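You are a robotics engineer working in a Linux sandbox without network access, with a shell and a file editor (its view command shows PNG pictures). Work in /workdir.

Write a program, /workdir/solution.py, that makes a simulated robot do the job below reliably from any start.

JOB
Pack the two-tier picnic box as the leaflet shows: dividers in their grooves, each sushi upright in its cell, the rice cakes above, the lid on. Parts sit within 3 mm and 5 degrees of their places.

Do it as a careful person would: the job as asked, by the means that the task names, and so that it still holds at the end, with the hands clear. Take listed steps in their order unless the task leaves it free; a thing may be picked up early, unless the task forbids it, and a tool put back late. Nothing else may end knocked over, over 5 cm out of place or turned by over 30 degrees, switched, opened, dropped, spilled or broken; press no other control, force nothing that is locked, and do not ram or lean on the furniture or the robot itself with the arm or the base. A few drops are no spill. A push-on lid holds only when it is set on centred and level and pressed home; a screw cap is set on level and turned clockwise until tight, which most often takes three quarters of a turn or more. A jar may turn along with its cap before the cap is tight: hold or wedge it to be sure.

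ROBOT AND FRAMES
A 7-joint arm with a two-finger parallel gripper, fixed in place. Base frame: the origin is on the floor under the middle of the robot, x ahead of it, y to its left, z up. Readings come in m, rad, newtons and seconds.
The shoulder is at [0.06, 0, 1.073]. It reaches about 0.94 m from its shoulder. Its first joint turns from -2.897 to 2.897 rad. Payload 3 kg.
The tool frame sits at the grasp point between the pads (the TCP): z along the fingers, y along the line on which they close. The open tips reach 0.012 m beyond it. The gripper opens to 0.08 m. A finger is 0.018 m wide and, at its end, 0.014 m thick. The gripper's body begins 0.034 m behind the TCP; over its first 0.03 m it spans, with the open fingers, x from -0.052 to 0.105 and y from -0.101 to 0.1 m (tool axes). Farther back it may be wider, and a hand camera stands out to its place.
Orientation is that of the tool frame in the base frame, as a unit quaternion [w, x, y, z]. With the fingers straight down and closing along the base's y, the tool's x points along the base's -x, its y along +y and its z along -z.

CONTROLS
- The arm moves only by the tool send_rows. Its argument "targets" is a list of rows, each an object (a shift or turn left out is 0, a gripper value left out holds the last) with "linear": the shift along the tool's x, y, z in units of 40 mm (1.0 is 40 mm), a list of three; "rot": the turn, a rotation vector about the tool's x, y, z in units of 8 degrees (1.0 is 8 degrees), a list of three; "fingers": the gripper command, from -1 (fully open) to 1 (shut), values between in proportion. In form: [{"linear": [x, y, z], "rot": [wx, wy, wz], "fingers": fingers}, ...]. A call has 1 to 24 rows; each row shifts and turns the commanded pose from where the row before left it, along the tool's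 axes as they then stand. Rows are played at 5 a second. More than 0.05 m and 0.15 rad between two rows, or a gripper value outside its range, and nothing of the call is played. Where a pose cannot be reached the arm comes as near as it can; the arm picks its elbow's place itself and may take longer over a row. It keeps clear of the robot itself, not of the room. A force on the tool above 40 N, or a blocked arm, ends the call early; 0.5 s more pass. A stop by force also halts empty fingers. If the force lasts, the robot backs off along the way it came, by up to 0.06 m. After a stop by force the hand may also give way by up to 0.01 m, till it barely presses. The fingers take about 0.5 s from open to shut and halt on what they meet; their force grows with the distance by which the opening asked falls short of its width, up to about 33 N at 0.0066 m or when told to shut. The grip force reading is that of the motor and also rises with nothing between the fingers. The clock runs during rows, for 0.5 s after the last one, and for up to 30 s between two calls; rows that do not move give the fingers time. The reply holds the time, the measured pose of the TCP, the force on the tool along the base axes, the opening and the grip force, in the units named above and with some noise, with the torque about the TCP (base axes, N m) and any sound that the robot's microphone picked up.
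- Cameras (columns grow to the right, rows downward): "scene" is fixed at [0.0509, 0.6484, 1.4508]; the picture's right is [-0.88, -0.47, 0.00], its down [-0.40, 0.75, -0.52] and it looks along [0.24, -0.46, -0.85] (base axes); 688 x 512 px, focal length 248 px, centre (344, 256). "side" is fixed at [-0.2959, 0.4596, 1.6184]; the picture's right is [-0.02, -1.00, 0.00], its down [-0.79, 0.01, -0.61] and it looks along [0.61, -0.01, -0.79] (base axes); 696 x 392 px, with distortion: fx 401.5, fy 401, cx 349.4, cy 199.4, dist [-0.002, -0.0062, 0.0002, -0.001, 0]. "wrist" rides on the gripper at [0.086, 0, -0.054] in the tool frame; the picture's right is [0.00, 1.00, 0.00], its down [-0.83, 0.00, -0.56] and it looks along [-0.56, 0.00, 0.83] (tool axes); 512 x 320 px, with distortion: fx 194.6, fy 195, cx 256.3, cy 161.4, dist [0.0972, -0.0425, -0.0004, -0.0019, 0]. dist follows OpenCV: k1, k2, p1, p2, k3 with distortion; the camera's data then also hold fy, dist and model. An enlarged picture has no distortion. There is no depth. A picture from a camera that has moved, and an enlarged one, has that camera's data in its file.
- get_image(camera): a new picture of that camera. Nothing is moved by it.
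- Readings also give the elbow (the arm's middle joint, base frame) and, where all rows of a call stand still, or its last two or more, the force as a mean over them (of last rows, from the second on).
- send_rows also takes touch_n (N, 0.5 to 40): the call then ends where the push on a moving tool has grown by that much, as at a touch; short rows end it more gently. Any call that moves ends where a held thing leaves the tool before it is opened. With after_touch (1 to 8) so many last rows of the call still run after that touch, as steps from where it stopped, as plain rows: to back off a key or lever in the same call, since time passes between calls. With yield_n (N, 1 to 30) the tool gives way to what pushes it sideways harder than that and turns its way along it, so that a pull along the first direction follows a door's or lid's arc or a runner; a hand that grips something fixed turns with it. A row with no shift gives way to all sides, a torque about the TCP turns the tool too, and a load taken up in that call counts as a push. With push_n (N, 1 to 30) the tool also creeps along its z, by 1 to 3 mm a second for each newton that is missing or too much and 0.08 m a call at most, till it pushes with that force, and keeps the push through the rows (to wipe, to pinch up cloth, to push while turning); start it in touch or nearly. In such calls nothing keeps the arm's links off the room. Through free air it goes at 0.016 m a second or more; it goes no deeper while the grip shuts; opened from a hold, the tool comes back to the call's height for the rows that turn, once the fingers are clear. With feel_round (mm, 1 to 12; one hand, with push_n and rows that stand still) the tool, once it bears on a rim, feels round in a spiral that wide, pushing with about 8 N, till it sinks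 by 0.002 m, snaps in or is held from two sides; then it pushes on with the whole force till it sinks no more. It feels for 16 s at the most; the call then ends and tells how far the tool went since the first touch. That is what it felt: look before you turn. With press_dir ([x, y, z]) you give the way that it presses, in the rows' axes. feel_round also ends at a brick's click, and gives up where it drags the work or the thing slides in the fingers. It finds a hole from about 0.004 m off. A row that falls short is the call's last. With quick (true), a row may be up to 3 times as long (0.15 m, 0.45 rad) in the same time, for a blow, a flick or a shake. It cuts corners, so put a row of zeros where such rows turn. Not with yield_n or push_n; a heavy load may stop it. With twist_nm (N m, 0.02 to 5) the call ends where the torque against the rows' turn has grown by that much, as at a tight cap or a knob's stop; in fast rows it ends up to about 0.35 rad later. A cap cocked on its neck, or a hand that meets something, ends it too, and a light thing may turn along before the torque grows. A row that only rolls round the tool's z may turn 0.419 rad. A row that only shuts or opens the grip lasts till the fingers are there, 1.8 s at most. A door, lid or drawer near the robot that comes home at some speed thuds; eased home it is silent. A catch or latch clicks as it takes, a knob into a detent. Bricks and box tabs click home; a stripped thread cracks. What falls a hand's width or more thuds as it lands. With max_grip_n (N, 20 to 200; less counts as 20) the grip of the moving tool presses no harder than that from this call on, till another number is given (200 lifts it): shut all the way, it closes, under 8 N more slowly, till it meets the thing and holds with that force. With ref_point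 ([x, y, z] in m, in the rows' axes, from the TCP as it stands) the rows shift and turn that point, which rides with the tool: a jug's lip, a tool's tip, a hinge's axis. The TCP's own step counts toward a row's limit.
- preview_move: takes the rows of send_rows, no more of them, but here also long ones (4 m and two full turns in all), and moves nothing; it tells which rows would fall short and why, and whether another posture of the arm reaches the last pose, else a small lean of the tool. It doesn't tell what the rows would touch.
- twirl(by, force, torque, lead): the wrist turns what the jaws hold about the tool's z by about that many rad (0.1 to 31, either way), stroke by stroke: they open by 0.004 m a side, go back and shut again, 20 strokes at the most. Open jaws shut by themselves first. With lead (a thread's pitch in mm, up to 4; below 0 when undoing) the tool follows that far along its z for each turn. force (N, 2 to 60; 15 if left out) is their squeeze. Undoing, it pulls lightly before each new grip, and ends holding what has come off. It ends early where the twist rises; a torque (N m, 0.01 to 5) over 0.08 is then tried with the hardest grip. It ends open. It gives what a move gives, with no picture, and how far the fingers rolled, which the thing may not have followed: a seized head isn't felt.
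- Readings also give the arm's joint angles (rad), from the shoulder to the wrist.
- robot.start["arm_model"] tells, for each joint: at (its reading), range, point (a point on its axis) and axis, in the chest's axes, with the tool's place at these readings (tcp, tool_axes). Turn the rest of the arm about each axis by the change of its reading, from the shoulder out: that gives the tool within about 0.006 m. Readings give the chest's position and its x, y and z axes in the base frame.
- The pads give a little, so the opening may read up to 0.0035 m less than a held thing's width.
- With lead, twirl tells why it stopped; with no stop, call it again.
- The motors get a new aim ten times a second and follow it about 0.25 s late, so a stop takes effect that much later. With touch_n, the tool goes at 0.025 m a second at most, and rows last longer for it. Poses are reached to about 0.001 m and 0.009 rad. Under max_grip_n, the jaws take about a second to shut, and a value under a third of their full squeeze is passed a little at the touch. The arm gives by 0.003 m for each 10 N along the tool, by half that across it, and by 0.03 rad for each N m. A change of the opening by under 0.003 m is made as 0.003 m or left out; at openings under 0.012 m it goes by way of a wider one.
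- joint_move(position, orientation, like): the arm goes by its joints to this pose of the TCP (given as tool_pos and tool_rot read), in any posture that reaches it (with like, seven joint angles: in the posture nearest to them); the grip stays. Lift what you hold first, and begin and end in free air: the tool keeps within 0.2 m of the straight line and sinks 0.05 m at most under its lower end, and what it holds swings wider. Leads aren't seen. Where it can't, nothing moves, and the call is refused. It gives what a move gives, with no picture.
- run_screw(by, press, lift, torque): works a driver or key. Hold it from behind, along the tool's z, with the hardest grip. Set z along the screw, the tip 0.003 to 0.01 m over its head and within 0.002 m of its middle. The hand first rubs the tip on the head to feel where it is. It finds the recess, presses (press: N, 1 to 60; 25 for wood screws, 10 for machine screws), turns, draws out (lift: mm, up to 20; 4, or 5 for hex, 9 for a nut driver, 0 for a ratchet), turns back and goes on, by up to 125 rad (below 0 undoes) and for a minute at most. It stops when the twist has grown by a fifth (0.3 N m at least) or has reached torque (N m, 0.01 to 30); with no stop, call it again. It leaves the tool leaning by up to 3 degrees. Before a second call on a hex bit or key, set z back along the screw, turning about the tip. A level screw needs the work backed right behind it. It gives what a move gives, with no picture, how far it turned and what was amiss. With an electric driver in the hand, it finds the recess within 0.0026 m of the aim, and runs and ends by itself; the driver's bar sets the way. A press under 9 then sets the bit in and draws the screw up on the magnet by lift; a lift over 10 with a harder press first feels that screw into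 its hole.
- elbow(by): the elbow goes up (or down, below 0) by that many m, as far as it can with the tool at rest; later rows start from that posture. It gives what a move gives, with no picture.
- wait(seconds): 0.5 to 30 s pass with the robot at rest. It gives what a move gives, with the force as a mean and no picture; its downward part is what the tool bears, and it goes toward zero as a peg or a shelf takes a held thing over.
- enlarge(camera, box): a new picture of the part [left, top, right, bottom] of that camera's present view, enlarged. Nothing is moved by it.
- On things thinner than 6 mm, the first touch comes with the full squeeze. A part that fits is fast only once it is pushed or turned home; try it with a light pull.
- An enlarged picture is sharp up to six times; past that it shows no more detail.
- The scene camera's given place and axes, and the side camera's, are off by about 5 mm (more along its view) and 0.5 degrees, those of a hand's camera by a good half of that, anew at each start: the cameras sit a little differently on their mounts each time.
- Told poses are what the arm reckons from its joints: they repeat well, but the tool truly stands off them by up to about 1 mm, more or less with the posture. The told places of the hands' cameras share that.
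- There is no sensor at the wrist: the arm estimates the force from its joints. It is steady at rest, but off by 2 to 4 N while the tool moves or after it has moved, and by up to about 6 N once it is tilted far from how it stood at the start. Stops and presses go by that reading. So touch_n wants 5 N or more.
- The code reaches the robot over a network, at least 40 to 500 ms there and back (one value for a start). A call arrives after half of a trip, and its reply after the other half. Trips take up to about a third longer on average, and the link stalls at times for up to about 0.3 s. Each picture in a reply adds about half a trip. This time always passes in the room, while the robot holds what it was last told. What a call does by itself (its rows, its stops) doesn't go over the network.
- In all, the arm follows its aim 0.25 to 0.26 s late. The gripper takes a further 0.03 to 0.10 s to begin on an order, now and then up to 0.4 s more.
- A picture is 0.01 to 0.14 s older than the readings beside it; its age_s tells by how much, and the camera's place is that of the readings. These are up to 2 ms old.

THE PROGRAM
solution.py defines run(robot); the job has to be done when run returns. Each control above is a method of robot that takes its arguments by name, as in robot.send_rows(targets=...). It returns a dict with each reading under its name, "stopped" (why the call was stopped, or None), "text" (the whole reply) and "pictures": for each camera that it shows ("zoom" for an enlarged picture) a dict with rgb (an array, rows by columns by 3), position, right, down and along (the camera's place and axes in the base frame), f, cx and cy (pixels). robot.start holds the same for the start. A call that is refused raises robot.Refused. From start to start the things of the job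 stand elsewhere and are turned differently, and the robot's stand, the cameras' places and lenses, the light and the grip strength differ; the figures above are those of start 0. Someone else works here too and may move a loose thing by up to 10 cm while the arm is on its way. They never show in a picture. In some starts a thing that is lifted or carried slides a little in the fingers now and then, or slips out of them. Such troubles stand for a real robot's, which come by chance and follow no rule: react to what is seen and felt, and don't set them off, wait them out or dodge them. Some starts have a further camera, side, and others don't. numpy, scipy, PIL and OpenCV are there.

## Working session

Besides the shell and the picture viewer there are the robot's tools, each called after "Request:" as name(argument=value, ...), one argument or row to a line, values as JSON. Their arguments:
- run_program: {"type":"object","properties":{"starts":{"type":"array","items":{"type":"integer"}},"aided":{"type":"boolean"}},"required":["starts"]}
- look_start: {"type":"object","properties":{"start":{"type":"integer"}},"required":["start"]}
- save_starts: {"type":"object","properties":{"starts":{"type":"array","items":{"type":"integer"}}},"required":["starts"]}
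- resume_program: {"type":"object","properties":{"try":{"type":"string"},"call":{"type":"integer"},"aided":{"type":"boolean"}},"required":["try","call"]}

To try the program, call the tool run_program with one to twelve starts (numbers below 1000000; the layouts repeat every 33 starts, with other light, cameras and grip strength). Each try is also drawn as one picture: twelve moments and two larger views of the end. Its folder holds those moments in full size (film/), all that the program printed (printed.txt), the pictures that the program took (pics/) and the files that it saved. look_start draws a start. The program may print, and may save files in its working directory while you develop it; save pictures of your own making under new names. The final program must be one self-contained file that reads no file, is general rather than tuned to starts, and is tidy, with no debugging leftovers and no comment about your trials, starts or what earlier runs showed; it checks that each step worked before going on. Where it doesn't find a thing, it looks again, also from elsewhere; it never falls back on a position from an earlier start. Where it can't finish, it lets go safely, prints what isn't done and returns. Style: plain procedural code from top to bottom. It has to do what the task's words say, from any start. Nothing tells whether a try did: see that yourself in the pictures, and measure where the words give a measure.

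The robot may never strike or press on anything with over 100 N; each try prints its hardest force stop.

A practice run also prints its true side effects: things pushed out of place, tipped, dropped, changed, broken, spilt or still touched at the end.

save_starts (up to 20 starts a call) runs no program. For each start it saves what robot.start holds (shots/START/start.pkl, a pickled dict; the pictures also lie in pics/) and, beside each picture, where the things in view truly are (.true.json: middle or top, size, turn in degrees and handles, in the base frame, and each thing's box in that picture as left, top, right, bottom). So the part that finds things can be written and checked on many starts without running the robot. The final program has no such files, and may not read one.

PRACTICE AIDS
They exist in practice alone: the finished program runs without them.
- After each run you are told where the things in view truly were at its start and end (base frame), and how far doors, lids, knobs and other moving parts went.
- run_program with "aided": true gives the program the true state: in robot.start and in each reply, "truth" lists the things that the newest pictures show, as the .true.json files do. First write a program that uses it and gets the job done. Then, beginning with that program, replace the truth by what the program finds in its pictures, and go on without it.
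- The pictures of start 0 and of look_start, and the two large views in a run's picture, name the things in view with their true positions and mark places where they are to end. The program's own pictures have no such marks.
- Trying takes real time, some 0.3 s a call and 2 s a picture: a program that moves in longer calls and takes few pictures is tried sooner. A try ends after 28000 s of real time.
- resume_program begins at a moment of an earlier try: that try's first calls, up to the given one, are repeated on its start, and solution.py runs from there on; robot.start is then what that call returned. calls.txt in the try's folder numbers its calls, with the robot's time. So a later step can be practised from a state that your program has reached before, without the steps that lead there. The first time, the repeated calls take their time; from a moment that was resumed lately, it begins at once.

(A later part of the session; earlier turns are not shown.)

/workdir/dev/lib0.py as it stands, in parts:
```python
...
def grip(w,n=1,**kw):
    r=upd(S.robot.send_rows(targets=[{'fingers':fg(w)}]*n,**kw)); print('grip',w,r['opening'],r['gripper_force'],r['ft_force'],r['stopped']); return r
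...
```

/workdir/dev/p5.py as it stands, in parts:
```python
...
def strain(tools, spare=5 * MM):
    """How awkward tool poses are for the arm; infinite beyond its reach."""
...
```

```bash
    travel(viewpoint(centre(thing), 0.16, earlier=pictures, but=[thing]))
    pictures.append(look(thing, 14 * MM))
    place, merit = fit_food(thing.kind, pictures, centre(thing))
    if merit < 0.6:
        now.things.remove(thing)
        notice(look())
        raise Trouble(f'the {thing.kind} piece is not where it was')
    thing.place = place
    return pictures


def examine(thing):
    """Measure a thing from two sides. Returns the pictures."""
    if thing.kind in FOOD:
        return examine_food(thing)
    if thing.kind in DIVIDER_LENGTH:
        travel(viewpoint(centre(thing), 0.2, 18 * DEG, bearing(thing.place[:3, 1]) + np.array([0, np.pi]), but=[thing]))
        pictures = [look(thing)]
    else:
        pictures = views_of(thing, 0.25)
    place, share = fit(pictures, model(thing.kind), thing.place, FLAT, FINE)
    if share > 0.55:
        relocate(thing, place)
        return pictures
    picture = look()
    notice(picture)
    if thing.kind in DIVIDER_LENGTH:
        now.views.append(picture)
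        find_dividers()
    elif not search(picture, thing):
        old = thing.place
        look_round(lambda: thing.place is not old)
    raise Trouble(f'the {thing.kind} part is not where it was')


def rim_in_sight(tier, tool):
    """How many points of a tier's rim the camera would see past the held thing, on the worse pair of walls."""
    view = SimpleNamespace(**{**vars(now.lens), 'told': tool @ now.mount, 'open_view': np.ones_like(now.lens.open_view)})
    cover(view, apply(tool @ inverse(now.grip), hull(now.held.kind, 5 * MM)), view.open_view, 0)
    counts = [in_view(view, apply(tier.place, points)).sum() for points, _, _ in tier_edges(None)]
    return min(counts[0] + counts[2], counts[1] + counts[3])


def track(tier, tool):
    """With a thing in the hand, measure a tier from this pose, or from one near it that shows enough."""
    for _ in range(3):
        points, options = around(obstacles(), tool[:3, 3], far=0.45), []
        for x, y, z in product(*[np.array([0, -30, 30, -60, 60, -100, 100]) * MM] * 2, (0, 0.06, 0.12, 0.18)):
            moved = within_reach(pose(tool[:3, 3] + [x, y, z], tool[:3, :3]))
            options.append((length((moved - tool)[:3, 3]) - 0.02 * min(rim_in_sight(tier, moved), 16), moved))
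            if options[0][0] < -0.3:
                break
        options.sort(key=lambda option: option[0])
        free = (moved for _, moved in options if clearance(moved, now.opening, points, None, now.held) > 5 * MM)
        travel(next(free, tool))
        place, share = fit([look(tier)], tier_edges, tier.place, FLAT / 4, FINE)
        if share > 0.7:
            relocate(tier, place)
            return
        old = tier.place
        if not search(look(), tier):
            look_round(lambda: tier.place is not old)
        tool = within_reach(tier.place @ inverse(old) @ tool)
    raise Trouble(f'the {tier.kind} tier is not where it was')


def free_spot(near):
    """A place on the bare table, within easy reach and away from everything."""
    outline = cv2.convexHull(np.array([centre(thing)[:2] for thing in now.things] + now.outline, np.float32))
    points, options = obstacles()[::3, :2], []
    for x, y in product(np.arange(-0.75, 0.75, 0.02), repeat=2):
        spot = np.array([*(now.shoulder[:2] + [x, y]), now.table])
        if 0.42 < np.hypot(x, y) < 0.72 and cv2.pointPolygonTest(outline, tuple(spot[:2]), True) > -0.02:
            disc = spot + np.vstack([circle(radius * MM, 0, count=12)[0] for radius in (12, 24, 36)])
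            bare = [sample(likeness(view, 'white'), project(view, disc)[0]).mean()
                    for view in now.views if in_view(view, disc).all()]
            if max(bare, default=0) > 0.95:
                room = min(np.linalg.norm(points - spot[:2], axis=1).min(), 0.11)
                options.append((length(spot - near) - 6 * room + abs(np.hypot(x, y) - 0.6), spot))
    if not options:
        raise Trouble('there is no free place on the table')
    return min(options, key=lambda option: option[0])[1]
E
cat > dev/p7.py <<'E'


# ---------------------------------------------------------------- planning grips

@dataclass
class Grip:
    cost: float
    tool: np.ndarray        # the tool's pose in the thing's frame
    wide: float             # the openings for coming near, for holding and for letting go
    hold: float
    release: float


@dataclass
class Target:
    host: object            # a tier, or None for the table
    place: np.ndarray       # in the host's frame
    level: float = 0.0      # how far above the place the finger tips have to stay


# Each shape of food: the height at which it is held, and the three openings, in mm.
FOOD_GRIPS = {'dome': (14.5, 48, 29, 37), 'roll': (20, 48, 29.5, 37), 'cake': (13, 58, 37.3, 47)}


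def grip_at(cost, point, contact, rotation, openings):
    """A grip that has a point of the thing at a contact point of the tool (both in mm)."""
    return Grip(cost, pose((point - rotation @ contact) * MM, rotation), *np.array(openings) * MM)


def list_grips(kind):
    grips, leans = [], np.array([0, -6, 6, -12, 12, -18, 18, -24, 24]) * DEG
    if kind in FOOD:
        waist, *openings = FOOD_GRIPS[FOOD[kind][2]]
        steep = np.array([side * angle for angle in range(32, 170, 8) for side in (1, -1)]) * DEG
        for lean, aside, depth in product(np.r_[leans, steep], (0, 4, -4), (8, 5)):
            cost = 0.1 * abs(aside) + 0.1 * (8 - depth) + 0.3 * abs(lean)
            grips.append(grip_at(cost, [0, 0, waist], [aside, 0, depth], hand(0, lean), openings))
    elif kind in DIVIDER_LENGTH:
        for lean in leans:
            point = [-10 if kind == 'long' else 0, 0, 24]
            grips.append(grip_at(abs(lean), point, [0, 0, 0], hand(0, lean), (14, 0, 12)))
    elif kind == 'lid':
        for lean in leans:
            grips.append(grip_at(abs(lean), [-15, 0, 19], [0, 0, 5], hand(0, lean), (34, 0, 26)))
            grips.append(grip_at(abs(lean) + 1, [0, 0, 19], [0, 0, 5], hand(np.pi / 2, lean), (76, 0, 72)))
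    else:
        for (x, y, cost), way, lean, roll in product(((0, -80.5, 0), (-92.5, 0, 0.3)), (1, -1), leans, (0, 4, 8)):
            along = np.array([-y, x, 0]) / np.hypot(x, y)
            rotation = turn(along * roll * DEG) @ hand(bearing(way * along), lean)
            grips.append(grip_at(cost + 2 * abs(lean) + 0.2 * roll, [x, y, 44], [0, 0, 2], rotation, (22, 0, 16)))
    roomy = [grip for grip in grips
             if box_distance(hand_boxes(grip.wide)[4:], apply(inverse(grip.tool), SURFACES[kind])) > 4 * MM]
    return sorted(roomy, key=lambda grip: grip.cost)


GRIPS = {kind: list_grips(kind) for kind in SURFACES}


def likenesses(kind):
    """The turns about the upright that leave a thing as it is."""
    return np.array([pose([0, 0, 0], spin(angle * DEG)) for angle in range(0, 360, 4 if kind in FOOD else 180)])


def target_place(target):
    return target.place if target.host is None else target.host.place @ target.place


def set_poses(kind, target, grip):
    """Tool poses that set a thing on its target, and their costs; food may be let go a little above it."""
    place = target_place(target)
    tools = pose(place[:3, 3], np.eye(3)) @ likenesses(kind) @ pose([0, 0, 0], place[:3, :3]) @ grip
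    if kind not in FOOD:
        return tools, np.zeros(len(tools))
    least = max(0.5 * MM, place[2, 3] + target.level - lowest(tools[0], hand_boxes(0.04)[:1]))
    drops = np.repeat(least + np.array([0, 2, 5, 9]) * MM, len(tools))
    tools = np.tile(tools, (4, 1, 1))
    tools[:, 2, 3] += drops
    return tools, 0.25 * drops / MM


def hindrances(thing, target):
    """The points that the hand has to keep clear of at a target."""
    passed = things('long', 'short') if target.level else []
    return around(obstacles(thing, *passed), target_place(target)[:3, 3])


def plan(thing, target):
    """The best way to take a thing so that it can be set on its target, as (cost, its pose, grip)."""
    here, there = around(obstacles(thing), centre(thing)), hindrances(thing, target)
    if thing.kind in FOOD and centre(thing)[2] > now.table + 16.5 * MM and tilt(thing.place) < 60 * DEG:
        here = np.vstack([here, sheet_points([45 * MM] * 2, now.table + 9 * MM, 5 * MM) + centre(thing) * [1, 1, 0]])
    places, best = thing.place @ likenesses(thing.kind), (np.inf, None, None)
    for grip in GRIPS[thing.kind]:
        tools, costs = set_poses(thing.kind, target, grip.tool)
        easiest = grip.cost + np.min(strain(tools) + costs)
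        cost, index = best_tool(places @ grip.tool, 0, grip.wide, here, 5 * MM, MM, best[0] - easiest)
        if index is not None:
            total = best_tool(tools, costs + cost + grip.cost, grip.release, there, 3.5 * MM, 0.8 * MM, best[0])[0]
            best = min(best, (total, places[index], grip), key=lambda option: option[0])
    return best


# ---------------------------------------------------------------- taking and setting down

def backed(tool, distance):
    return nudged(tool, [0, 0, -distance, 0, 0, 0])


def rise(height):
    follow([within_reach(tool) for tool in line(now.tool, raised(now.tool, height), 0.015)])


def check_grip():
    """See whether the held thing is still there, and how it sits in the fingers."""
    thing = now.held
    picture = take(apply(carried(), hull(thing.kind, 10 * MM)))
    if thing.kind in FOOD:
        spread = [1.5 * MM, 0.5 * MM, 1.5 * MM, 2 * DEG, 5 * DEG, 0]
    elif thing.kind in DIVIDER_LENGTH:
        spread = [3 * MM, 0.3 * MM, 0.1 * MM, 0, 0.1 * DEG, 0.5 * DEG]
    else:
        spread = FREE / 4
    place, share = fit([picture], model(thing.kind), carried(), spread, np.r_[10 * MM, FINE])
    if share < 0.35:
        now.held = None
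        raise Trouble(f'the {thing.kind} piece is not in the fingers')
    now.grip = inverse(place) @ now.tool


def pick(thing, place, grip, pictures):
    """Take a thing, after a last look from just above it."""
    travel(backed(place @ grip.tool, 0.04), grip.wide)
    last = look(thing)
    spread = FLAT / 4 if thing.kind not in FOOD else [5 * MM] * 3 + [0, 0, 0]
    share = fit([last], model(thing.kind), place, np.zeros(6), FINE[1:2])[1]
    if share < 0.4:
        raise Trouble(f'the {thing.kind} piece is not where it was')
    thing.place = fit([*pictures, last], model(thing.kind), place, spread, FINE[1:])[0]
    tool = thing.place @ grip.tool
    stopped = (follow(line(now.tool, backed(tool, 0.025), 0.02)) or follow(line(now.tool, tool, 0.005), touch_n=8)
               or settle(tool))
    if stopped and miss(tool)[0] > 2 * MM:
        follow(line(now.tool, backed(tool, 0.04), 0.015))
        raise Trouble(f'the fingers meet something beside the {thing.kind} piece')
    set_opening(grip.hold, 4)
    thing.host, now.held, now.grip, now.release = None, thing, inverse(thing.place) @ now.tool, grip.release
    if thing.kind in FOOD:
        now.grip[1, 3] = 0
    rise(0.035)
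    check_grip()


def set_pose(target):
    """The best tool pose for setting the held thing on its target."""
    tools, costs = set_poses(now.held.kind, target, now.grip)
    index = best_tool(tools, costs, now.release, hindrances(now.held, target), 3.5 * MM, 0.3 * MM, spare=0)[1]
    if index is None:
        raise Trouble(f'the {now.held.kind} piece cannot be set down as it is held')
    return tools[index]


def let_go():
    thing = now.held
    thing.place, now.held = carried(), None
    set_opening(now.release, 4)
    follow([within_reach(tool) for tool in line(now.tool, backed(now.tool, 0.012), 0.006)])
    rise(0.05)


def set_down(target):
    """Carry the held thing to its target and let it go there."""
    kind, hover = now.held.kind, 0.055 if now.held.kind not in (*TIERS, 'lid') else 0.025
    for attempt in range(4):
        if target.host is not None:
            track(target.host, raised(set_pose(target), hover))
        travel(raised(set_pose(target), hover))
        check_grip()
        tool = set_pose(target)
        settle(within_reach(raised(tool, hover - 5 * MM)))
        if kind in FOOD:
            stopped = follow(line(now.tool, tool, 0.005), touch_n=8) or settle(tool)
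            seated = miss(tool)[0] < 2 * MM
        else:
            stopped = (follow(line(now.tool, raised(tool, 6 * MM), 0.003), touch_n=10)
                       or follow(line(now.tool, raised(tool, -8 * MM), 0.0015), touch_n=10))
            seated = stopped and now.tool[2, 3] - tool[2, 3] < (5 * MM if kind in DIVIDER_LENGTH else 2.5 * MM)
        if seated:
            thing = now.held
            let_go()
            offset = inverse(target_place(target)) @ thing.place
            thing.place = target_place(target) if kind not in FOOD else raised(thing.place, -offset[2, 3])
            thing.host = target.host
            return
        rise(tool[2, 3] + hover - now.tool[2, 3])
    raise Trouble(f'the {kind} piece does not go into its place')


def table_targets(thing):
    """Ways to stand a piece of food on a free spot: upright, or tilted so that it falls or comes nearer to that."""
    spot = free_spot(centre(thing))
    for angle in (0, 12, -12, 24, -24, 85, -85):
        if abs(angle) < 30 or tilt(thing.place) > 100 * DEG:
            rotation = turn([0, angle * DEG, 0])
            yield Target(None, pose(spot - (SURFACES[thing.kind] @ rotation[2]).min() * UP, rotation))


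def restage(thing, pictures):
    """Move a piece of food to where it is easier to take."""
    for target in table_targets(thing):
        cost, place, grip = plan(thing, target)
        if grip is not None:
            pick(thing, place, grip, pictures)
            set_down(target)
            return
    raise Trouble(f'the {thing.kind} piece cannot be taken')


def put_away():
    """Set what is held back on the table."""
    thing = now.held
    if thing.kind in FOOD:
        for target in table_targets(thing):
            if np.isfinite(strain(set_poses(thing.kind, target, now.grip)[0]).min()):
                return set_down(target)
    set_down(Target(None, thing.place))


# ---------------------------------------------------------------- the job

DIVIDER_TOP = 25.2 * MM

# The leaflet's steps: what goes in which tier, where (mm; x to the right, y to the back) and how turned.
STEPS = [
    ('long', 'lower', 0, 26, 7, 0), ('long', 'lower', 0, -26, 7, 0),
    ('short', 'lower', -30, 0, 7, 90), ('short', 'lower', 30, 0, 7, 90),
    ('tuna', 'lower', -60, -52, 7, 0), ('tuna', 'lower', 60, 52, 7, 0),
    ('salmon', 'lower', -60, 52, 7, 0), ('salmon', 'lower', 60, -52, 7, 0),
    ('plum', 'lower', 0, 0, 7, 0),
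    ('cucumber', 'lower', -60, 0, 7, 0), ('cucumber', 'lower', 60, 0, 7, 0),
    ('egg', 'lower', 0, 52, 7, 0), ('egg', 'lower', 0, -52, 7, 0),
    ('upper', 'lower', 0, 0, 47, 0),
    ('plain', 'upper', 0, 0, 7, 90),
    ('pink', 'upper', -45, 37, 7, 0), ('pink', 'upper', -45, -37, 7, 0),
    ('green', 'upper', 45, 37, 7, 0), ('green', 'upper', 45, -37, 7, 0),
    ('lid', 'upper', 0, 0, 47, 0),
]


def step_target(step):
    kind, tier, x, y, z, angle = step
    level = DIVIDER_TOP if kind in FOOD and tier == 'lower' else 0.0
    return Target(things(tier)[0], pose(np.array([x, y, z]) * MM, spin(angle * DEG)), level)


def choose(kind):
    """The loose thing of this kind that is nearest to the robot."""
    if not loose(kind) and kind in DIVIDER_LENGTH:
        find_dividers()
    look_round(lambda: loose(kind))
    if not loose(kind):
        raise Trouble(f'no {kind} piece is to be seen')
    return min(loose(kind), key=lambda thing: length(centre(thing) - now.shoulder))


def pack(step):
    """Do one step of the leaflet."""
    target = step_target(step)
    thing = choose(step[0])
    for rounds in range(4):
        pictures = examine(thing)
        cost, place, grip = plan(thing, target)
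        if thing.kind not in FOOD or cost < (10 if rounds == 0 else np.inf):
            break
        restage(thing, pictures)
    if grip is None:
        raise Trouble(f'the {thing.kind} piece cannot be taken')
    pick(thing, place, grip, pictures)
    set_down(target)


def persist(action, *arguments, tries=5):
    """Do something, beginning anew when it goes wrong."""
    for attempt in range(tries):
        try:
            return action(*arguments)
        except (Trouble, now.robot.Refused) as trouble:
            print(f'Trying again: {trouble}.')
            if now.held is not None:
                put_away()
            if attempt == tries - 1:
                raise Trouble(str(trouble))


def run(robot):
    left = list(STEPS)
    try:
        begin(robot)
        persist(survey)
        now.outline = [centre(thing)[:2] for thing in now.things]
        while left:
            persist(pack, left[0])
            left.pop(0)
    except (Trouble, robot.Refused) as trouble:
        print(f'Stopped: {trouble}. Not packed: {", ".join(step[0] for step in left)}.')
        if now.held is not None:
            let_go()
    rise(0.08)
E
cat > dev/dbg.py <<'E'


# ======== debug hooks (not part of the final program)
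import time as _time, pickle as _pickle, traceback as _tb
np.set_printoptions(precision=1, suppress=True, linewidth=200)
_LOG = open('log.txt', 'w'); _S = SimpleNamespace(t=0, call=0, pic=0, truth=[], depth=0, recs=[], raw=None)
def _log(*a):
    print(f'[{_S.t:6.1f} c{_S.call} p{_S.pic}]' + ' ' * _S.depth, *a, file=_LOG, flush=True)
def _ps(T): return f"{np.round(T[:3,3]*1000,1)} y{np.degrees(bearing(T[:3,0])):.1f} t{np.degrees(angle_between(T[:3,2],UP)):.1f}"
_NAMES = dict(lower='lower', upper='upper', lid='lid', long='long', short='short', plain='plain', tuna='tuna', salmon='salmon', egg='egg', cucumber='cucumber', plum='plum', pink='pink', green='green')
def _err(kind, place):
    c = apply(place, extent(kind).mean(0)); T = [t for t in _S.truth if _NAMES[kind] in t['name']]
    if not T: return ''
    t = min(T, key=lambda t: length(c - t['centre']))
    if length(c - t['centre']) > 0.15: return ''
    return f"ERR{(c - t['centre']) * 1e3} tilt{t['tilt']}" + ('' if kind in FOOD else f" dyaw{wrap(bearing(place[:3,0]) / DEG - t['yaw'], 180):.1f}")
class _Proxy:
    def __init__(s, r): s._r = r
    def __getattr__(s, n):
        f = getattr(s._r, n)
        if n in ('start', 'Refused'): return f
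        def g(**k):
            r = f(**k); _S.call += 1; _S.t = r.get('time_s', _S.t)
            if n in ('get_image', 'enlarge'):
                _S.pic += 1
                if 'truth' in r: _S.truth = r['truth']
            if r.get('stopped'): _log('STOP', n, len(k.get('targets', [])), {a: b for a, b in k.items() if a != 'targets'}, r['stopped'][:110], 'F', np.array(r['ft_force']))
            for line_ in r.get('text', '').split('\n'):
                if 'sound' in line_.lower() or 'heard' in line_.lower(): _log('SOUND', line_[:120])
            return r
        return g
def _wrap(name, after=None, before=None):
    f = globals()[name]
    def g(*a, **k):
        if before: _log(name, before(*a, **k))
        _S.depth += 1; t0 = _time.process_time()
        try: r = f(*a, **k)
        except Trouble as e:
            _log(name, 'TROUBLE', e); raise
        finally: _S.depth -= 1
        if after: _log(name, '->', after(r, *a, **k), f'({_time.process_time() - t0:.1f}s)')
        return r
    globals()[name] = g
_develop = develop
def develop(raw, gains, on_hand):
    p = _develop(raw, gains, on_hand); p.raw = raw; p.n = _S.pic; return p
def _rec(tag, pics, **k):
    _S.recs.append(dict(tag=tag, t=_S.t, pics=[dict(raw=p.raw, tool=p.tool, opening=p.opening, view=np.packbits(p.open_view), n=p.n) for p in pics], correction=now.correction, gains=now.gains, table=getattr(now, 'table', 0), truth=_S.truth, **k))
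_fit = fit
def fit(pictures, model_, start, spread, reaches, pads=()):
    import sys
    r = _fit(pictures, model_, start, spread, reaches, pads); who = sys._getframe(1).f_code.co_name
    if who in _WATCH:
        L = sys._getframe(1).f_locals; th = L.get('thing') or L.get('tier') or L.get('far')
        d = inverse(start) @ r[0]
        _log('fit', who, th.kind, f'share {r[1]:.2f} d{d[:3,3]*1e3} r{turn_vector(d[:3,:3])/DEG}', _err(th.kind, r[0]))
        _rec(who, pictures, kind=th.kind, start=start, place=r[0], share=r[1])
    return r
_WATCH = {'check_grip', 'pick', 'track', 'examine', 'calibrate', 'survey', 'verify', 'seated_well', 'check_place', 'refit'}
def _ff(r, kind, pictures, middle):
    _rec('food', pictures, kind=kind, start=pose(middle, np.eye(3)), place=r[0], share=r[1]); return f'{kind} {r[1]:.2f} {_ps(r[0])} {_err(kind, r[0])}'
_wrap('fit_food', _ff)
_wrap('survey', lambda r: f'table {now.table*1e3:.1f} leaflet {len(now.leaflet)} corr {now.correction[:3,3]*1e3} {turn_vector(now.correction[:3,:3])/DEG}\n' + '\n'.join(f'      {t.kind} {_ps(t.place)} d{length((centre(t)-now.shoulder)[:2]):.3f}' for t in now.things))
_wrap('find_dividers', lambda r: [t.kind for t in loose(*DIVIDER_LENGTH)])
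_wrap('pack', None, lambda s: f'==================== {s}')
def _gs(g):
    z = g[:3, 2]; return f'lean {np.degrees(angle_between(z, -UP)):.0f} at {g[:3,3]*1e3}'
_wrap('plan', lambda r, *a: f'{r[0]:.1f} ' + (_gs(r[2].tool) + f' worldlean {np.degrees(angle_between((r[1] @ r[2].tool)[:3,2], -UP)):.0f}' if r[2] else ''))
_wrap('pick', lambda r, *a: f'opening {now.opening*1e3:.1f} squeeze {now.squeeze:.1f}')
_wrap('restage', None, lambda *a: '')
_wrap('put_away', None, lambda *a: '')
_wrap('search', lambda r, *a: r)
def _lg():
    h = [t for t in things(*TIERS) if t is not now.held]; h = min(h, key=lambda t: length((carried() - t.place)[:3, 3] - 0.02 * UP))
    return f'{now.held.kind} rel {h.kind} {_ps(inverse(h.place) @ carried())} F{now.force} open {now.opening*1e3:.1f} sq {now.squeeze:.1f}'
_wrap('let_go', None, _lg)
_wrap('travel'); _wrap('set_down'); _wrap('examine')
_run = run
def run(robot):
    t0 = _time.time()
    try: _run(_Proxy(robot))
    except Exception: _log(_tb.format_exc()); print(_tb.format_exc()[-600:])
    _log('END real', round(_time.time() - t0), 'cpu', round(_time.process_time()))
    _pickle.dump(dict(recs=_S.recs, now={k: v for k, v in vars(now).items() if k in ('shoulder', 'table', 'mount', 'leaflet', 'rails')}), open('recs.pkl', 'wb'))
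E
cat > dev/build.sh <<'E'
#!/bin/sh
cd /workdir; cat dev/p[1-9].py > solution.py
for x in "$@"; do cat dev/$x.py >> solution.py; done
python3 -m py_compile solution.py && wc -l solution.py
E
chmod +x dev/build.sh; dev/build.sh dbg; python3 -m pyflakes solution.py 2>/dev/null | head
cat > tmp/t20.py <<'E'
import sys; sys.path.insert(0,'dev')
t0=__import__('time').time()
from off import *
print('load',time.time()-t0,{k:len(v) for k,v in GRIPS.items()})
def world(s):
    st,th=load_start(s); keep(st); now.shoulder=np.array(st['chest position'])+st['arm_model']['point'][0]; now.table=.74; now.held=None; now.things=[]
    for t in th:
        k=[k for k in SURFACES if k in t['name']]
        if not k or any(length(centre(o)-t['centre'])<.01 for o in now.things): continue
        k=k[0]; now.things.append(Thing(k,pose(np.array(t['centre'])-extent(k).mean(0),spin(t['yaw']*DEG))))
    pl=things('plain')[0]; lg=things('long')[0]; P=facing(pl.place,centre(lg)-centre(pl)); O=P@pose([0,.233,-.004],np.eye(3))
    u,v=np.meshgrid(np.arange(-.23,.23,.008),np.arange(0,.31,.008)); u=u.ravel(); v=v.ravel()
    now.leaflet=apply(O,np.c_[u,.14+v*.5,v*.866]); rail=sheet_points([9*MM,72*MM],16*MM,4*MM)
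    now.rails=apply(O,np.vstack([rail+[sd*.056,-.177,0] for sd in(1,-1)]))
    lo=things('lower')[0]; lo.place=facing(lo.place,centre(lo)-now.shoulder)
if __name__=='__main__':
  for s in map(int,sys.argv[1:]):
    world(s); o=[]; t0=time.time(); d=length((centre(things('lower')[0])-now.shoulder)[:2])
    for st in STEPS:
        tg=step_target(st); k=st[0]
        if not loose(k): now.things.append(Thing(k,pose(now.shoulder*[1,1,0]+[.45,-.3,.74],np.eye(3))))
        th=min(loose(k),key=lambda t:length(centre(t)-now.shoulder)); c,p,g=plan(th,tg)
        o.append(f"{k[:2]}{c:.1f}"+(f"/{np.degrees(angle_between(g.tool[:3,2],-UP)):.0f}" if g else ''))
        th.place=target_place(tg); th.host=tg.host
    print(s,f'd{d:.3f}',*o,f'{time.time()-t0:.0f}s',flush=True)
E
python3 tmp/t20.py 0 1 2 3 4 5 6 7 8 9 & python3 tmp/t20.py 10 11 12 13 14 15 16 17 18 19; wait
```

```text
1654 solution.py
load 0.7516288757324219 {'tuna': 270, 'salmon': 270, 'egg': 270, 'cucumber': 270, 'plum': 270, 'pink': 270, 'green': 270, 'long': 8, 'short': 8, 'plain': 8, 'lid': 18, 'lower': 90, 'upper': 90}
0 d0.682 lo0.3/0 lo0.3/0 sh0.2/0 sh0.2/0 tu6.0/6 tu6.0/6 sa6.0/6 sa6.2/6 pl2.3/0 cu2.4/0 cu4.2/18 eg3.7/0 eg3.7/0 up0.4/0 pl0.1/0 pi0.3/6 pi0.3/6 gr0.3/6 gr0.3/6 li1.3/6 33s
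load 0.747643232345581 {'tuna': 270, 'salmon': 270, 'egg': 270, 'cucumber': 270, 'plum': 270, 'pink': 270, 'green': 270, 'long': 8, 'short': 8, 'plain': 8, 'lid': 18, 'lower': 90, 'upper': 90}
10 d0.653 lo0.1/0 lo0.0/0 sh0.2/0 sh0.1/0 tu6.0/6 tu6.0/6 sa6.1/6 sa6.1/6 pl2.3/0 cu2.3/0 cu2.3/0 eg3.8/0 eg3.8/0 up0.0/0 pl0.1/0 pi0.4/6 pi0.3/6 gr0.3/6 gr0.4/6 li0.3/0 35s
11 d0.735 lo0.4/6 lo0.3/6 sh0.2/0 sh0.2/0 tu6.0/6 tu6.1/6 sa6.1/6 sa7.7/24 pl2.3/0 cu2.3/0 cu3.3/12 eg4.1/6 eg3.8/0 up0.2/0 pl0.2/0 pi0.4/6 pi0.3/6 gr0.3/6 gr0.4/6 li1.3/6 20s
1 d0.593 lo0.0/0 lo0.0/0 sh0.1/0 sh0.1/0 tu6.0/6 tu6.0/6 sa6.1/6 sa6.1/6 pl2.3/0 cu2.3/0 cu2.3/0 eg3.8/0 eg3.8/0 up0.0/0 pl0.1/0 pi0.4/6 pi0.3/6 gr0.3/6 gr0.4/6 li0.2/0 33s
12 d0.721 lo0.2/0 lo0.1/0 sh0.0/0 sh0.0/0 tu6.1/6 tu6.1/6 sa6.1/6 sa6.1/6 pl2.3/0 cu2.6/0 cu2.4/0 eg3.7/0 eg4.9/12 up0.3/0 pl0.0/0 pi0.3/6 pi0.4/6 gr0.5/6 gr0.3/6 li0.2/0 24s
2 d0.782 loinf lo0.2/0 sh0.3/6 sh0.3/6 tu6.0/6 tu6.9/18 sa8.8/18 sa6.0/6 pl2.6/0 cu2.6/0 cu2.9/6 eg5.3/18 eg3.7/0 up0.7/0 pl0.3/6 pi1.0/12 pi0.3/6 gr1.1/12 gr0.3/6 li0.7/0 21s
13 d0.652 lo0.2/0 lo0.0/0 sh0.1/0 sh0.1/0 tu6.0/6 tu6.0/6 sa6.1/6 sa6.1/6 pl2.3/0 cu2.3/0 cu2.3/0 eg3.8/0 eg4.5/6 up0.0/0 pl0.1/0 pi0.4/6 pi0.3/6 gr0.3/6 gr0.4/6 li0.2/0 32s
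3 d0.686 lo0.1/0 lo0.1/0 sh0.3/0 sh0.2/0 tu6.0/6 tu6.0/6 sa6.0/6 sa6.0/6 pl2.3/0 cu2.3/0 cu2.3/0 eg3.8/0 eg3.8/0 up0.1/0 pl0.2/0 pi0.3/6 pi0.3/6 gr0.3/6 gr0.3/6 li0.3/0 31s
14 d0.773 loinf lo0.4/0 sh0.5/0 sh0.2/0 tu6.0/6 tu6.3/18 sa6.7/18 sa6.1/6 pl2.4/0 cu3.0/6 cu2.3/0 eg5.0/12 eg4.4/6 up1.4/6 pl0.2/0 pi0.9/12 pi0.3/6 gr0.6/12 gr0.4/6 li2.6/18 20s
4 d0.620 lo0.3/0 lo0.3/0 sh0.1/0 sh0.1/0 tu6.0/6 tu6.0/6 sa6.1/6 sa6.1/6 pl2.3/0 cu2.5/0 cu2.4/0 eg3.8/0 eg3.8/0 up0.3/0 pl0.1/0 pi0.4/6 pi0.3/6 gr0.3/6 gr0.4/6 li0.3/0 31s
15 d0.714 lo0.1/0 lo0.0/0 sh0.1/0 sh0.1/0 tu6.0/6 tu6.0/6 sa6.1/6 sa6.1/6 pl2.3/0 cu2.3/0 cu2.3/0 eg3.8/0 eg3.8/0 up1.1/12 pl0.1/0 pi0.4/6 pi0.3/6 gr0.3/6 gr0.4/6 li0.1/0 27s
16 d0.740 lo0.1/0 lo0.1/0 sh0.1/0 sh0.1/0 tu6.0/6 tu6.1/12 sa6.1/6 sa6.1/6 pl2.3/0 cu2.3/0 cu2.3/0 eg4.1/6 eg4.2/6 up0.6/6 pl0.1/0 pi0.4/6 pi0.3/6 gr0.3/6 gr0.4/6 li0.1/0 24s
5 d0.633 lo0.2/0 lo0.2/0 sh0.3/0 sh0.2/0 tu6.3/18 tu6.2/6 sa6.1/12 sa6.0/6 pl2.3/0 cu2.3/0 cu2.3/0 eg3.7/0 eg3.7/0 up0.2/0 pl0.2/0 pi0.3/6 pi0.4/6 gr0.4/6 gr0.3/6 li0.2/0 35s
17 d0.731 lo0.2/0 lo0.2/0 sh0.1/0 sh0.1/0 tu6.0/6 tu6.1/6 sa6.0/6 sa6.0/6 pl2.3/0 cu2.4/0 cu2.4/0 eg4.0/0 eg8.0/32 up0.5/0 pl0.1/0 pi0.3/6 pi0.3/6 gr0.3/6 gr0.3/6 li0.2/0 25s
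6 d0.786 lo0.4/6 lo0.4/6 sh0.4/0 shinf tu6.1/6 tu9.8/32 sa6.0/6 sa8.8/32 pl2.7/6 cu2.3/0 cu4.5/18 eg4.4/0 eg8.2/32 up0.4/6 pl0.7/0 pi0.3/6 pi0.4/6 gr4.3/18 gr2.3/18 li0.6/6 25s
18 d0.753 loinf lo1.4/6 sh0.2/0 sh0.2/0 tu6.0/6 tu6.2/12 sa6.3/12 sa6.3/6 pl2.3/0 cu2.3/0 cu2.3/0 eg4.6/6 eg3.9/0 up0.3/0 pl0.2/0 pi0.5/6 pi0.3/6 gr0.4/6 gr0.5/6 li0.4/0 20s
7 d0.740 lo0.2/0 lo0.2/0 sh0.1/0 sh0.1/0 tu5.9/6 tu6.0/12 sa6.0/6 sa6.0/6 pl2.3/0 cu2.7/6 cu3.8/12 eg4.1/6 eg3.7/0 up0.4/0 pl0.1/0 pi0.4/6 pi0.3/6 gr0.3/6 gr0.4/6 li0.3/0 23s
19 d0.764 loinf lo0.4/6 sh0.2/0 sh0.2/0 tu6.0/6 tu6.3/18 sa7.2/12 sa6.1/6 pl2.3/0 cu2.3/0 cu2.3/0 eg4.8/12 eg3.8/0 up0.5/0 pl0.2/0 pi0.7/12 pi0.3/6 gr0.6/12 gr0.4/6 li0.8/6 20s
8 d0.749 lo0.1/0 lo0.0/0 sh0.2/0 sh0.2/0 tu6.1/6 tu6.2/12 sa6.2/6 sainf pl2.3/0 cu2.3/0 cu2.3/0 eg4.4/6 eg3.8/0 up2.2/13 pl0.2/0 pi0.5/6 pi0.3/6 gr0.4/6 gr0.5/6 li0.1/0 19s
9 d0.603 lo0.1/0 lo0.1/0 sh0.4/0 sh0.1/0 tu5.9/6 tu5.9/6 sa6.0/6 sa6.1/6 pl2.3/0 cu2.3/0 cu2.3/0 eg3.7/0 eg3.7/0 up0.1/0 pl0.1/0 pi0.4/6 pi0.3/6 gr0.3/6 gr0.4/6 li0.2/0 33ssol:1359: RuntimeWarning: invalid value encountered in scalar subtract
sol:1359: RuntimeWarning: invalid value encountered in scalar subtract
```

```bash
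cd /workdir && python3 - <<'E'
s=open('dev/p7.py').read()
s=s.replace('''        easiest = grip.cost + np.min(strain(tools) + costs)
''','''        easiest = grip.cost + np.min(strain(tools) + costs)
        if easiest >= best[0]:
            continue
''')
open('dev/p7.py','w').write(s)
E
dev/build.sh dbg
```

```text
1656 solution.py
```

Request:
run_program(
  starts=[1,4],
  aided=true,
)

```text
start 1: the program ran to its end; ended at 306 s after 218 calls; force stops 0; side effects: none; picture: runs/009_start1/film.png
truly, at the start (base frame, m): lower tier middle [0.548, 0.336, 0.767], turned -45.0 degrees; upper tier middle [0.775, 0.144, 0.765], turned -36.0 degrees; picnic box lid middle [0.39, 0.513, 0.754], turned -45.0 degrees; long notched divider middle [0.463, 0.25, 0.756], turned -45.0 degrees; long notched divider middle [0.443, 0.23, 0.756], turned -45.0 degrees; short notched divider middle [0.423, 0.211, 0.756], turned -45.0 degrees; short notched divider middle [0.403, 0.191, 0.756], turned -45.0 degrees; plain divider middle [0.383, 0.171, 0.756], turned -45.0 degrees; salmon sushi middle [0.279, 0.244, 0.754], turned -139.0 degrees; salmon sushi middle [0.134, 0.621, 0.754], turned -92.0 degrees; tuna sushi middle [0.083, 0.433, 0.754], turned 29.0 degrees; tuna sushi middle [0.236, 0.482, 0.764], turned 151.0 degrees; egg sushi middle [0.06, 0.545, 0.754], turned -128.0 degrees; egg sushi middle [0.325, 0.29, 0.764], turned 148.0 degrees; cucumber roll middle [0.243, 0.655, 0.753], turned 113.0 degrees; cucumber roll middle [0.145, 0.407, 0.759], turned -17.0 degrees
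truly, at the end (base frame, m): lower tier middle [0.547, 0.335, 0.767], turned -46.0 degrees; upper tier middle [0.775, 0.144, 0.765], turned -36.0 degrees; picnic box lid middle [0.39, 0.513, 0.754], turned -45.0 degrees; long notched divider middle [0.463, 0.25, 0.756], turned -45.0 degrees; long notched divider middle [0.442, 0.236, 0.76], turned -41.0 degrees; short notched divider middle [0.423, 0.211, 0.756], turned -45.0 degrees; short notched divider middle [0.403, 0.191, 0.756], turned -45.0 degrees; plain divider middle [0.383, 0.171, 0.756], turned -45.0 degrees; salmon sushi middle [0.279, 0.244, 0.754], turned -139.0 degrees; salmon sushi middle [0.134, 0.621, 0.754], turned -92.0 degrees; tuna sushi middle [0.083, 0.433, 0.754], turned 29.0 degrees; tuna sushi middle [0.236, 0.482, 0.764], turned 151.0 degrees; egg sushi middle [0.06, 0.545, 0.754], turned -128.0 degrees; egg sushi middle [0.325, 0.29, 0.764], turned 148.0 degrees; cucumber roll middle [0.243, 0.655, 0.753], turned 113.0 degrees; cucumber roll middle [0.145, 0.407, 0.759], turned -17.0 degrees
Trying again: the long part is not where it was.
Trying again: the long piece does not go into its place.
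Trying again: the long piece does not go into its place.
Trying again: the long piece does not go into its place.
Trying again: the long piece cannot be taken.
Stopped: the long piece cannot be taken. Not packed: long, long, short, short, tuna, tuna, salmon, salmon, plum, cucumber, cucumber, egg, egg, upper, plain, pink, pink, green, green, lid.

start 4: the program ran to its end; ended at 122 s after 64 calls; force stops 0; side effects: none; picture: runs/009_start4/film.png
truly, at the start (base frame, m): lower tier middle [0.537, 0.396, 0.767], turned 111.0 degrees; upper tier middle [0.712, 0.209, 0.765], turned 133.0 degrees; picnic box lid middle [0.381, 0.572, 0.754], turned -144.0 degrees; long notched divider middle [0.427, 0.286, 0.756], turned -45.0 degrees; long notched divider middle [0.407, 0.266, 0.756], turned -45.0 degrees; short notched divider middle [0.387, 0.246, 0.756], turned -45.0 degrees; short notched divider middle [0.368, 0.226, 0.756], turned -45.0 degrees; plain divider middle [0.348, 0.206, 0.756], turned -45.0 degrees; salmon sushi middle [0.038, 0.601, 0.754], turned -16.0 degrees; salmon sushi middle [0.195, 0.403, 0.764], turned -112.0 degrees; tuna sushi middle [0.151, 0.37, 0.754], turned 127.0 degrees; tuna sushi middle [0.114, 0.677, 0.754], turned -51.0 degrees; egg sushi middle [0.309, 0.361, 0.764], turned 26.0 degrees; egg sushi middle [0.254, 0.649, 0.754], turned 83.0 degrees; cucumber roll middle [0.206, 0.304, 0.753], turned 156.0 degrees; cucumber roll middle [0.137, 0.445, 0.763], turned 63.0 degrees
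truly, at the end (base frame, m): lower tier middle [0.537, 0.396, 0.767], turned 111.0 degrees; upper tier middle [0.712, 0.209, 0.765], turned 133.0 degrees; picnic box lid middle [0.381, 0.572, 0.754], turned -144.0 degrees; long notched divider middle [0.427, 0.286, 0.756], turned -45.0 degrees; long notched divider middle [0.407, 0.266, 0.756], turned -45.0 degrees; short notched divider middle [0.387, 0.246, 0.756], turned -45.0 degrees; short notched divider middle [0.368, 0.226, 0.756], turned -45.0 degrees; plain divider middle [0.348, 0.206, 0.756], turned -45.0 degrees; salmon sushi middle [0.038, 0.601, 0.754], turned -16.0 degrees; salmon sushi middle [0.195, 0.403, 0.764], turned -112.0 degrees; tuna sushi middle [0.151, 0.37, 0.754], turned 127.0 degrees; tuna sushi middle [0.114, 0.677, 0.754], turned -51.0 degrees; egg sushi middle [0.309, 0.361, 0.764], turned 26.0 degrees; egg sushi middle [0.254, 0.649, 0.754], turned 83.0 degrees; cucumber roll middle [0.206, 0.304, 0.753], turned 156.0 degrees; cucumber roll middle [0.137, 0.445, 0.763], turned 63.0 degrees
Trying again: the long piece is not where it was.
Trying again: the long piece is not where it was.
Trying again: the long piece is not where it was.
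Trying again: the long piece is not where it was.
Trying again: the long piece is not where it was.
Stopped: the long piece is not where it was. Not packed: long, long, short, short, tuna, tuna, salmon, salmon, plum, cucumber, cucumber, egg, egg, upper, plain, pink, pink, green, green, lid.
```

```bash
cd /workdir; cut -c1-210 runs/009_start1/log.txt | head -80; echo; cut -c1-210 runs/009_start4/log.txt | tail -22
```

```text
[  41.5 c23 p11]  fit calibrate upper share 1.00 d[ 1.   0.5 -3.6] r[-0.   0.  -0.4] 
[  50.1 c27 p13]  fit survey upper share 1.00 d[ 1.   0.  -2.5] r[-0.  -0.  -0.4] ERR[ 0.1 -1.3 -0.3] tilt0 dyaw-0.0
[  75.3 c45 p21]  find_dividers -> ['plain', 'plain', 'long', 'long'] (1.4s)
[  75.3 c45 p21] survey -> table 739.7 leaflet 2301 corr [-0.2  0.8 -0.9] [ 0.6 -0.2  0.3]
      lower [548.3 334.8 741.2] y-45.3 t0.0 d0.592
      upper [775.1 142.7 739.7] y144.0 t0.0 d0.729
      pink [650.   38.1 739.7] y0.0 t0.0 d0.591
      green [669.2 -99.5 739.7] y0.0 t0.0 d0.617
      pink [573.9 116.7 739.7] y0.0 t0.0 d0.527
      green [516.4   4.  739.7] y0.0 t0.0 d0.457
      lid [390.8 512.8 739.7] y134.6 t0.0 d0.610
      tuna [388.4 511.6 739.7] y0.0 t0.0 d0.608
      cucumber [245.5 651.1 739.7] y0.0 t0.0 d0.677
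      plum [182.  556.7 739.7] y0.0 t0.0 d0.570
      salmon [140.9 614.6 739.7] y0.0 t0.0 d0.620
      tuna [235.6 482.2 739.7] y0.0 t0.0 d0.513
      tuna [ 84.3 432.9 739.7] y0.0 t0.0 d0.434
      egg [ 62.9 541.7 739.7] y0.0 t0.0 d0.542
      cucumber [140.9 401.5 739.7] y0.0 t0.0 d0.410
      salmon [274.8 241.7 739.7] y0.0 t0.0 d0.324
      egg [328.  287.3 739.7] y0.0 t0.0 d0.393
      plain [454.2 257.8 743.7] y134.7 t0.0 d0.471
      plain [434.4 238.7 743.7] y134.7 t0.0 d0.444
      long [391.9 161.7 743.7] y134.7 t0.0 d0.369
      long [414.  219.4 743.7] y134.6 t0.0 d0.417 (4.4s)
[  75.3 c45 p21] pack ==================== ('long', 'lower', 0, 26, 7, 0)
[  77.5 c47 p22]   fit examine long share 0.52 d[ 0.9 -1.  -0. ] r[-0.   0.   0.2] ERR[-51.  -67.   -0.3] tilt0 dyaw-0.1
[  82.2 c52 p25]   find_dividers -> ['long', 'plain', 'long', 'short', 'short'] (1.5s)
[  82.2 c52 p25]   examine TROUBLE the long part is not where it was
[  82.2 c52 p25]  pack TROUBLE the long part is not where it was
[  82.2 c52 p25] pack ==================== ('long', 'lower', 0, 26, 7, 0)
[  85.4 c54 p26]   fit examine long share 0.74 d[0.  0.2 0. ] r[-0.  -0.  -0.1] ERR[ 0.2  0.3 -0.3] tilt0 dyaw-0.3
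[  85.4 c54 p26]  plan -> 0.3 lean 0 at [-10.   0.  24.] worldlean 0 (0.0s)
[  90.7 c57 p27]   fit pick long share 0.86 d[ 0. -0.  0.] r[ 0. -0.  0.] ERR[ 0.2  0.3 -0.3] tilt0 dyaw-0.3
[  90.7 c57 p27]   fit pick long share 0.72 d[ 0.2 -0.2  0. ] r[0.  0.  0.1] ERR[ 0.2  0.  -0.3] tilt0 dyaw-0.2
[  97.1 c62 p28]   fit check_grip long share 0.97 d[ 1.3  0.  -0. ] r[ 0.  -0.  -0.3] ERR[ 0.7 -2.1 -0.8] tilt0 dyaw-0.5
[  97.1 c62 p28]  pick -> opening 3.0 squeeze 40.2 (0.2s)
[ 100.0 c64 p29]   fit track lower share 0.67 d[0.2 0.6 0. ] r[-0.  -0.  -0.3] ERR[ 0.8 -0.9 -0.8] tilt0 dyaw-0.5
[ 100.0 c65 p30]   search -> True (2.7s)
[ 104.4 c67 p31]   fit track lower share 0.73 d[-0.1 -0.1  0. ] r[-0.  -0.  -0.1] ERR[ 0.4 -1.2 -0.8] tilt0 dyaw-0.5
[ 105.5 c69 p32]   fit check_grip long share 0.46 d[ 1.6 -0.2 -0. ] r[ 0.   0.  -0.6] ERR[ 1.8 -3.1 -0.2] tilt0 dyaw-1.2
[ 108.6 c71 p32]   STOP send_rows 17 {'touch_n': 10} stopped in row 7: the force on the tool changed by as much as was asked; the commanded pose now lies on the ro F [-1.9  0.9  0.6]
[ 110.2 c74 p33]   fit track lower share 0.73 d[ 0. -0.  0.] r[-0. -0. -0.] ERR[ 0.4 -1.3 -0.8] tilt0 dyaw-0.6
[ 111.2 c76 p34]   fit check_grip long share 0.52 d[ 1.  -0.1 -0. ] r[ 0. -0. -0.] ERR[ 2.4 -3.5 -0.5] tilt2 dyaw-1.0
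[ 114.5 c78 p34]   STOP send_rows 17 {'touch_n': 10} stopped in row 8: the force on the tool changed by as much as was asked; the commanded pose now lies on the ro F [-0.4  0.2  0.6]
[ 116.7 c81 p35]   fit track lower share 0.82 d[0.4 0.1 0. ] r[-0.  -0.   0.1] ERR[ 0.7 -1.5 -0.8] tilt0 dyaw-0.4
[ 117.7 c83 p36]   fit check_grip long share 0.47 d[ 1.3 -0.4 -0. ] r[ 0.  -0.  -0.2] ERR[ 3.6 -5.5 -0. ] tilt4 dyaw-0.8
[ 123.5 c87 p36]   STOP send_rows 17 {'touch_n': 10} stopped in row 13: the force on the tool changed by as much as was asked; the commanded pose now lies on the r F [ 0.9 -0.3  3.1]
[ 126.1 c90 p37]   fit track lower share 0.75 d[-0.2  0.1  0. ] r[-0.  -0.  -0.1] ERR[ 0.7 -1.3 -0.8] tilt0 dyaw-0.5
[ 127.5 c92 p38]   fit check_grip long share 0.59 d[-1.3  0.1 -0. ] r[ 0.   0.  -0.3] ERR[ 3.3 -4.5  2. ] tilt13 dyaw-1.4
[ 133.4 c96 p38]   STOP send_rows 17 {'touch_n': 10} stopped in row 13: the force on the tool changed by as much as was asked; the commanded pose now lies on the r F [-0.2  0.   4.4]
[ 135.1 c97 p38]   set_down TROUBLE the long piece does not go into its place
[ 135.1 c97 p38]  pack TROUBLE the long piece does not go into its place
[ 135.1 c97 p38] put_away 
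[ 137.9 c99 p39]   fit check_grip long share 0.64 d[-1.4  0.1  0. ] r[-0.   0.  -0.1] ERR[ 2.3 -3.   2.1] tilt13 dyaw-1.6
[ 146.6 c104 p39]   STOP send_rows 14 {'touch_n': 10} stopped in row 8: the force on the tool changed by as much as was asked; the commanded pose now lies on the ro F [-0.1  0.   1.2]
[ 146.6 c104 p39]   let_go long rel lower [   0.5 -147.6    5.8] y0.4 t0.4 F[-0.1  0.   1.2] open 3.2 sq 40.6
[ 151.6 c107 p39] pack ==================== ('long', 'lower', 0, 26, 7, 0)
[ 155.8 c109 p40]   fit examine long share 0.87 d[-2.5  3.5 -0. ] r[ 0.  -0.   2.9] ERR[ 2.   0.2 -4.3] tilt4 dyaw0.7
[ 155.8 c109 p40]  plan -> 2.0 lean 0 at [-10.   0.  24.] worldlean 0 (0.0s)
[ 160.1 c111 p41]   fit pick long share 0.40 d[ 0. -0.  0.] r[ 0.  0. -0.] ERR[ 2.   0.2 -4.3] tilt4 dyaw0.7
[ 160.1 c111 p41]   fit pick long share 0.56 d[ 0.1 -0.2  0. ] r[ 0.  -0.  -0.1] ERR[ 1.9  0.  -4.3] tilt4 dyaw0.6
[ 168.8 c119 p42]   fit check_grip long share 1.00 d[ 1.3 -0.1 -0. ] r[ 0.  -0.   0.3] ERR[ 1.9 -1.5 -4.7] tilt4 dyaw-0.3
[ 168.8 c119 p42]  pick -> opening 3.4 squeeze 40.4 (0.2s)
[ 172.5 c121 p43]   fit track lower share 0.77 d[-0.2  0.   0. ] r[-0. -0. -0.] ERR[ 0.6 -1.1 -0.8] tilt0 dyaw-0.5
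[ 173.9 c123 p44]   fit check_grip long share 0.46 d[ 3.3  0.2 -0. ] r[-0.   0.  -0.3] ERR[ 4.3 -4.2 -4.5] tilt4 dyaw-0.7
[ 179.8 c127 p44]   STOP send_rows 17 {'touch_n': 10} stopped in row 12: the force on the tool changed by as much as was asked; the commanded pose now lies on the r F [ 0.7 -0.7  0.2]
[ 182.0 c130 p45]   fit track lower share 0.80 d[-0.2 -0.3  0. ] r[-0.  -0.   0.1] ERR[ 0.2 -1.2 -0.8] tilt0 dyaw-0.5
[ 183.0 c132 p46]   fit check_grip long share 0.81 d[-3.1  0.  -0. ] r[-0.  -0.   0.2] ERR[ 2.1 -1.4 -3.3] tilt9 dyaw-0.5
[ 188.8 c136 p46]   STOP send_rows 17 {'touch_n': 10} stopped in row 13: the force on the tool changed by as much as was asked; the commanded pose now lies on the r F [0.6 0.1 1.3]
[ 191.4 c139 p47]   fit track lower share 0.78 d[0.3 0.1 0. ] r[-0. -0. -0.] ERR[ 0.5 -1.3 -0.8] tilt0 dyaw-0.5
[ 192.8 c141 p48]   fit check_grip long share 0.87 d[1.3 0.  0. ] r[-0.   0.   0.1] ERR[ 4.  -2.7 -2. ] tilt12 dyaw-0.2
[ 197.4 c143 p48]   STOP send_rows 17 {'touch_n': 10} stopped in row 15: the force on the tool changed by as much as was asked; the commanded pose now lies on the r F [ 0.4 -0.4  2.6]
[ 200.2 c146 p49]   fit track lower share 0.73 d[-0.5  0.3  0. ] r[-0.  -0.  -0.1] ERR[ 0.3 -0.7 -0.8] tilt0 dyaw-0.6
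[ 201.2 c148 p50]   fit check_grip long share 0.88 d[0.1 0.1 0. ] r[-0.   0.  -0.3] ERR[ 3.6 -3.5 -2.5] tilt13 dyaw0.0
[ 205.7 c150 p50]   STOP send_rows 17 {'touch_n': 10} stopped in row 15: the force on the tool changed by as much as was asked; the commanded pose now lies on the r F [0.7 0.4 2.4]
[ 207.3 c151 p50]   set_down TROUBLE the long piece does not go into its place
[ 207.3 c151 p50]  pack TROUBLE the long piece does not go into its place
[ 207.3 c151 p50] put_away 
[ 210.2 c153 p51]   fit check_grip long share 0.69 d[-0.  -0.2  0. ] r[0.  0.  0.5] ERR[ 3.8 -3.2 -2.6] tilt13 dyaw0.1

[  92.4 c51 p25]   fit pick long share 0.22 d[0. 0. 0.] r[-0. -0.  0.] ERR[1.  2.4 0.2] tilt0 dyaw-0.4
[  92.4 c51 p25]   pick TROUBLE the long piece is not where it was
[  92.4 c51 p25]  pack TROUBLE the long piece is not where it was
[  92.4 c51 p25] pack ==================== ('long', 'lower', 0, 26, 7, 0)
[  96.9 c53 p26]   fit examine long share 0.71 d[0. 0. 0.] r[-0.   0.   0.1] ERR[1.  2.4 0.2] tilt0 dyaw-0.4
[  96.9 c53 p26]  plan -> 0.2 lean 0 at [-10.   0.  24.] worldlean 0 (0.0s)
[ 101.3 c55 p27]   fit pick long share 0.17 d[0. 0. 0.] r[-0. -0.  0.] ERR[1.  2.4 0.2] tilt0 dyaw-0.4
[ 101.3 c55 p27]   pick TROUBLE the long piece is not where it was
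[ 101.3 c55 p27]  pack TROUBLE the long piece is not where it was
[ 101.3 c55 p27] pack ==================== ('long', 'lower', 0, 26, 7, 0)
[ 105.8 c57 p28]   fit examine long share 0.74 d[-0.4 -0.3  0. ] r[-0.   0.   0.1] ERR[1.5 2.3 0.2] tilt0 dyaw-0.3
[ 105.8 c57 p28]  plan -> 0.2 lean 0 at [-10.   0.  24.] worldlean 0 (0.0s)
[ 110.3 c59 p29]   fit pick long share 0.24 d[ 0.  0. -0.] r[-0.  0.  0.] ERR[1.5 2.3 0.2] tilt0 dyaw-0.3
[ 110.3 c59 p29]   pick TROUBLE the long piece is not where it was
[ 110.3 c59 p29]  pack TROUBLE the long piece is not where it was
[ 110.3 c59 p29] pack ==================== ('long', 'lower', 0, 26, 7, 0)
[ 114.8 c61 p30]   fit examine long share 0.71 d[0.1 0.2 0. ] r[-0.  0.  0.] ERR[1.2 2.3 0.2] tilt0 dyaw-0.3
[ 114.8 c61 p30]  plan -> 0.2 lean 0 at [-10.   0.  24.] worldlean 0 (0.0s)
[ 119.2 c63 p31]   fit pick long share 0.23 d[0. 0. 0.] r[-0. -0.  0.] ERR[1.2 2.3 0.2] tilt0 dyaw-0.3
[ 119.2 c63 p31]   pick TROUBLE the long piece is not where it was
[ 119.2 c63 p31]  pack TROUBLE the long piece is not where it was
[ 121.5 c64 p31] END real 142 cpu 6
```

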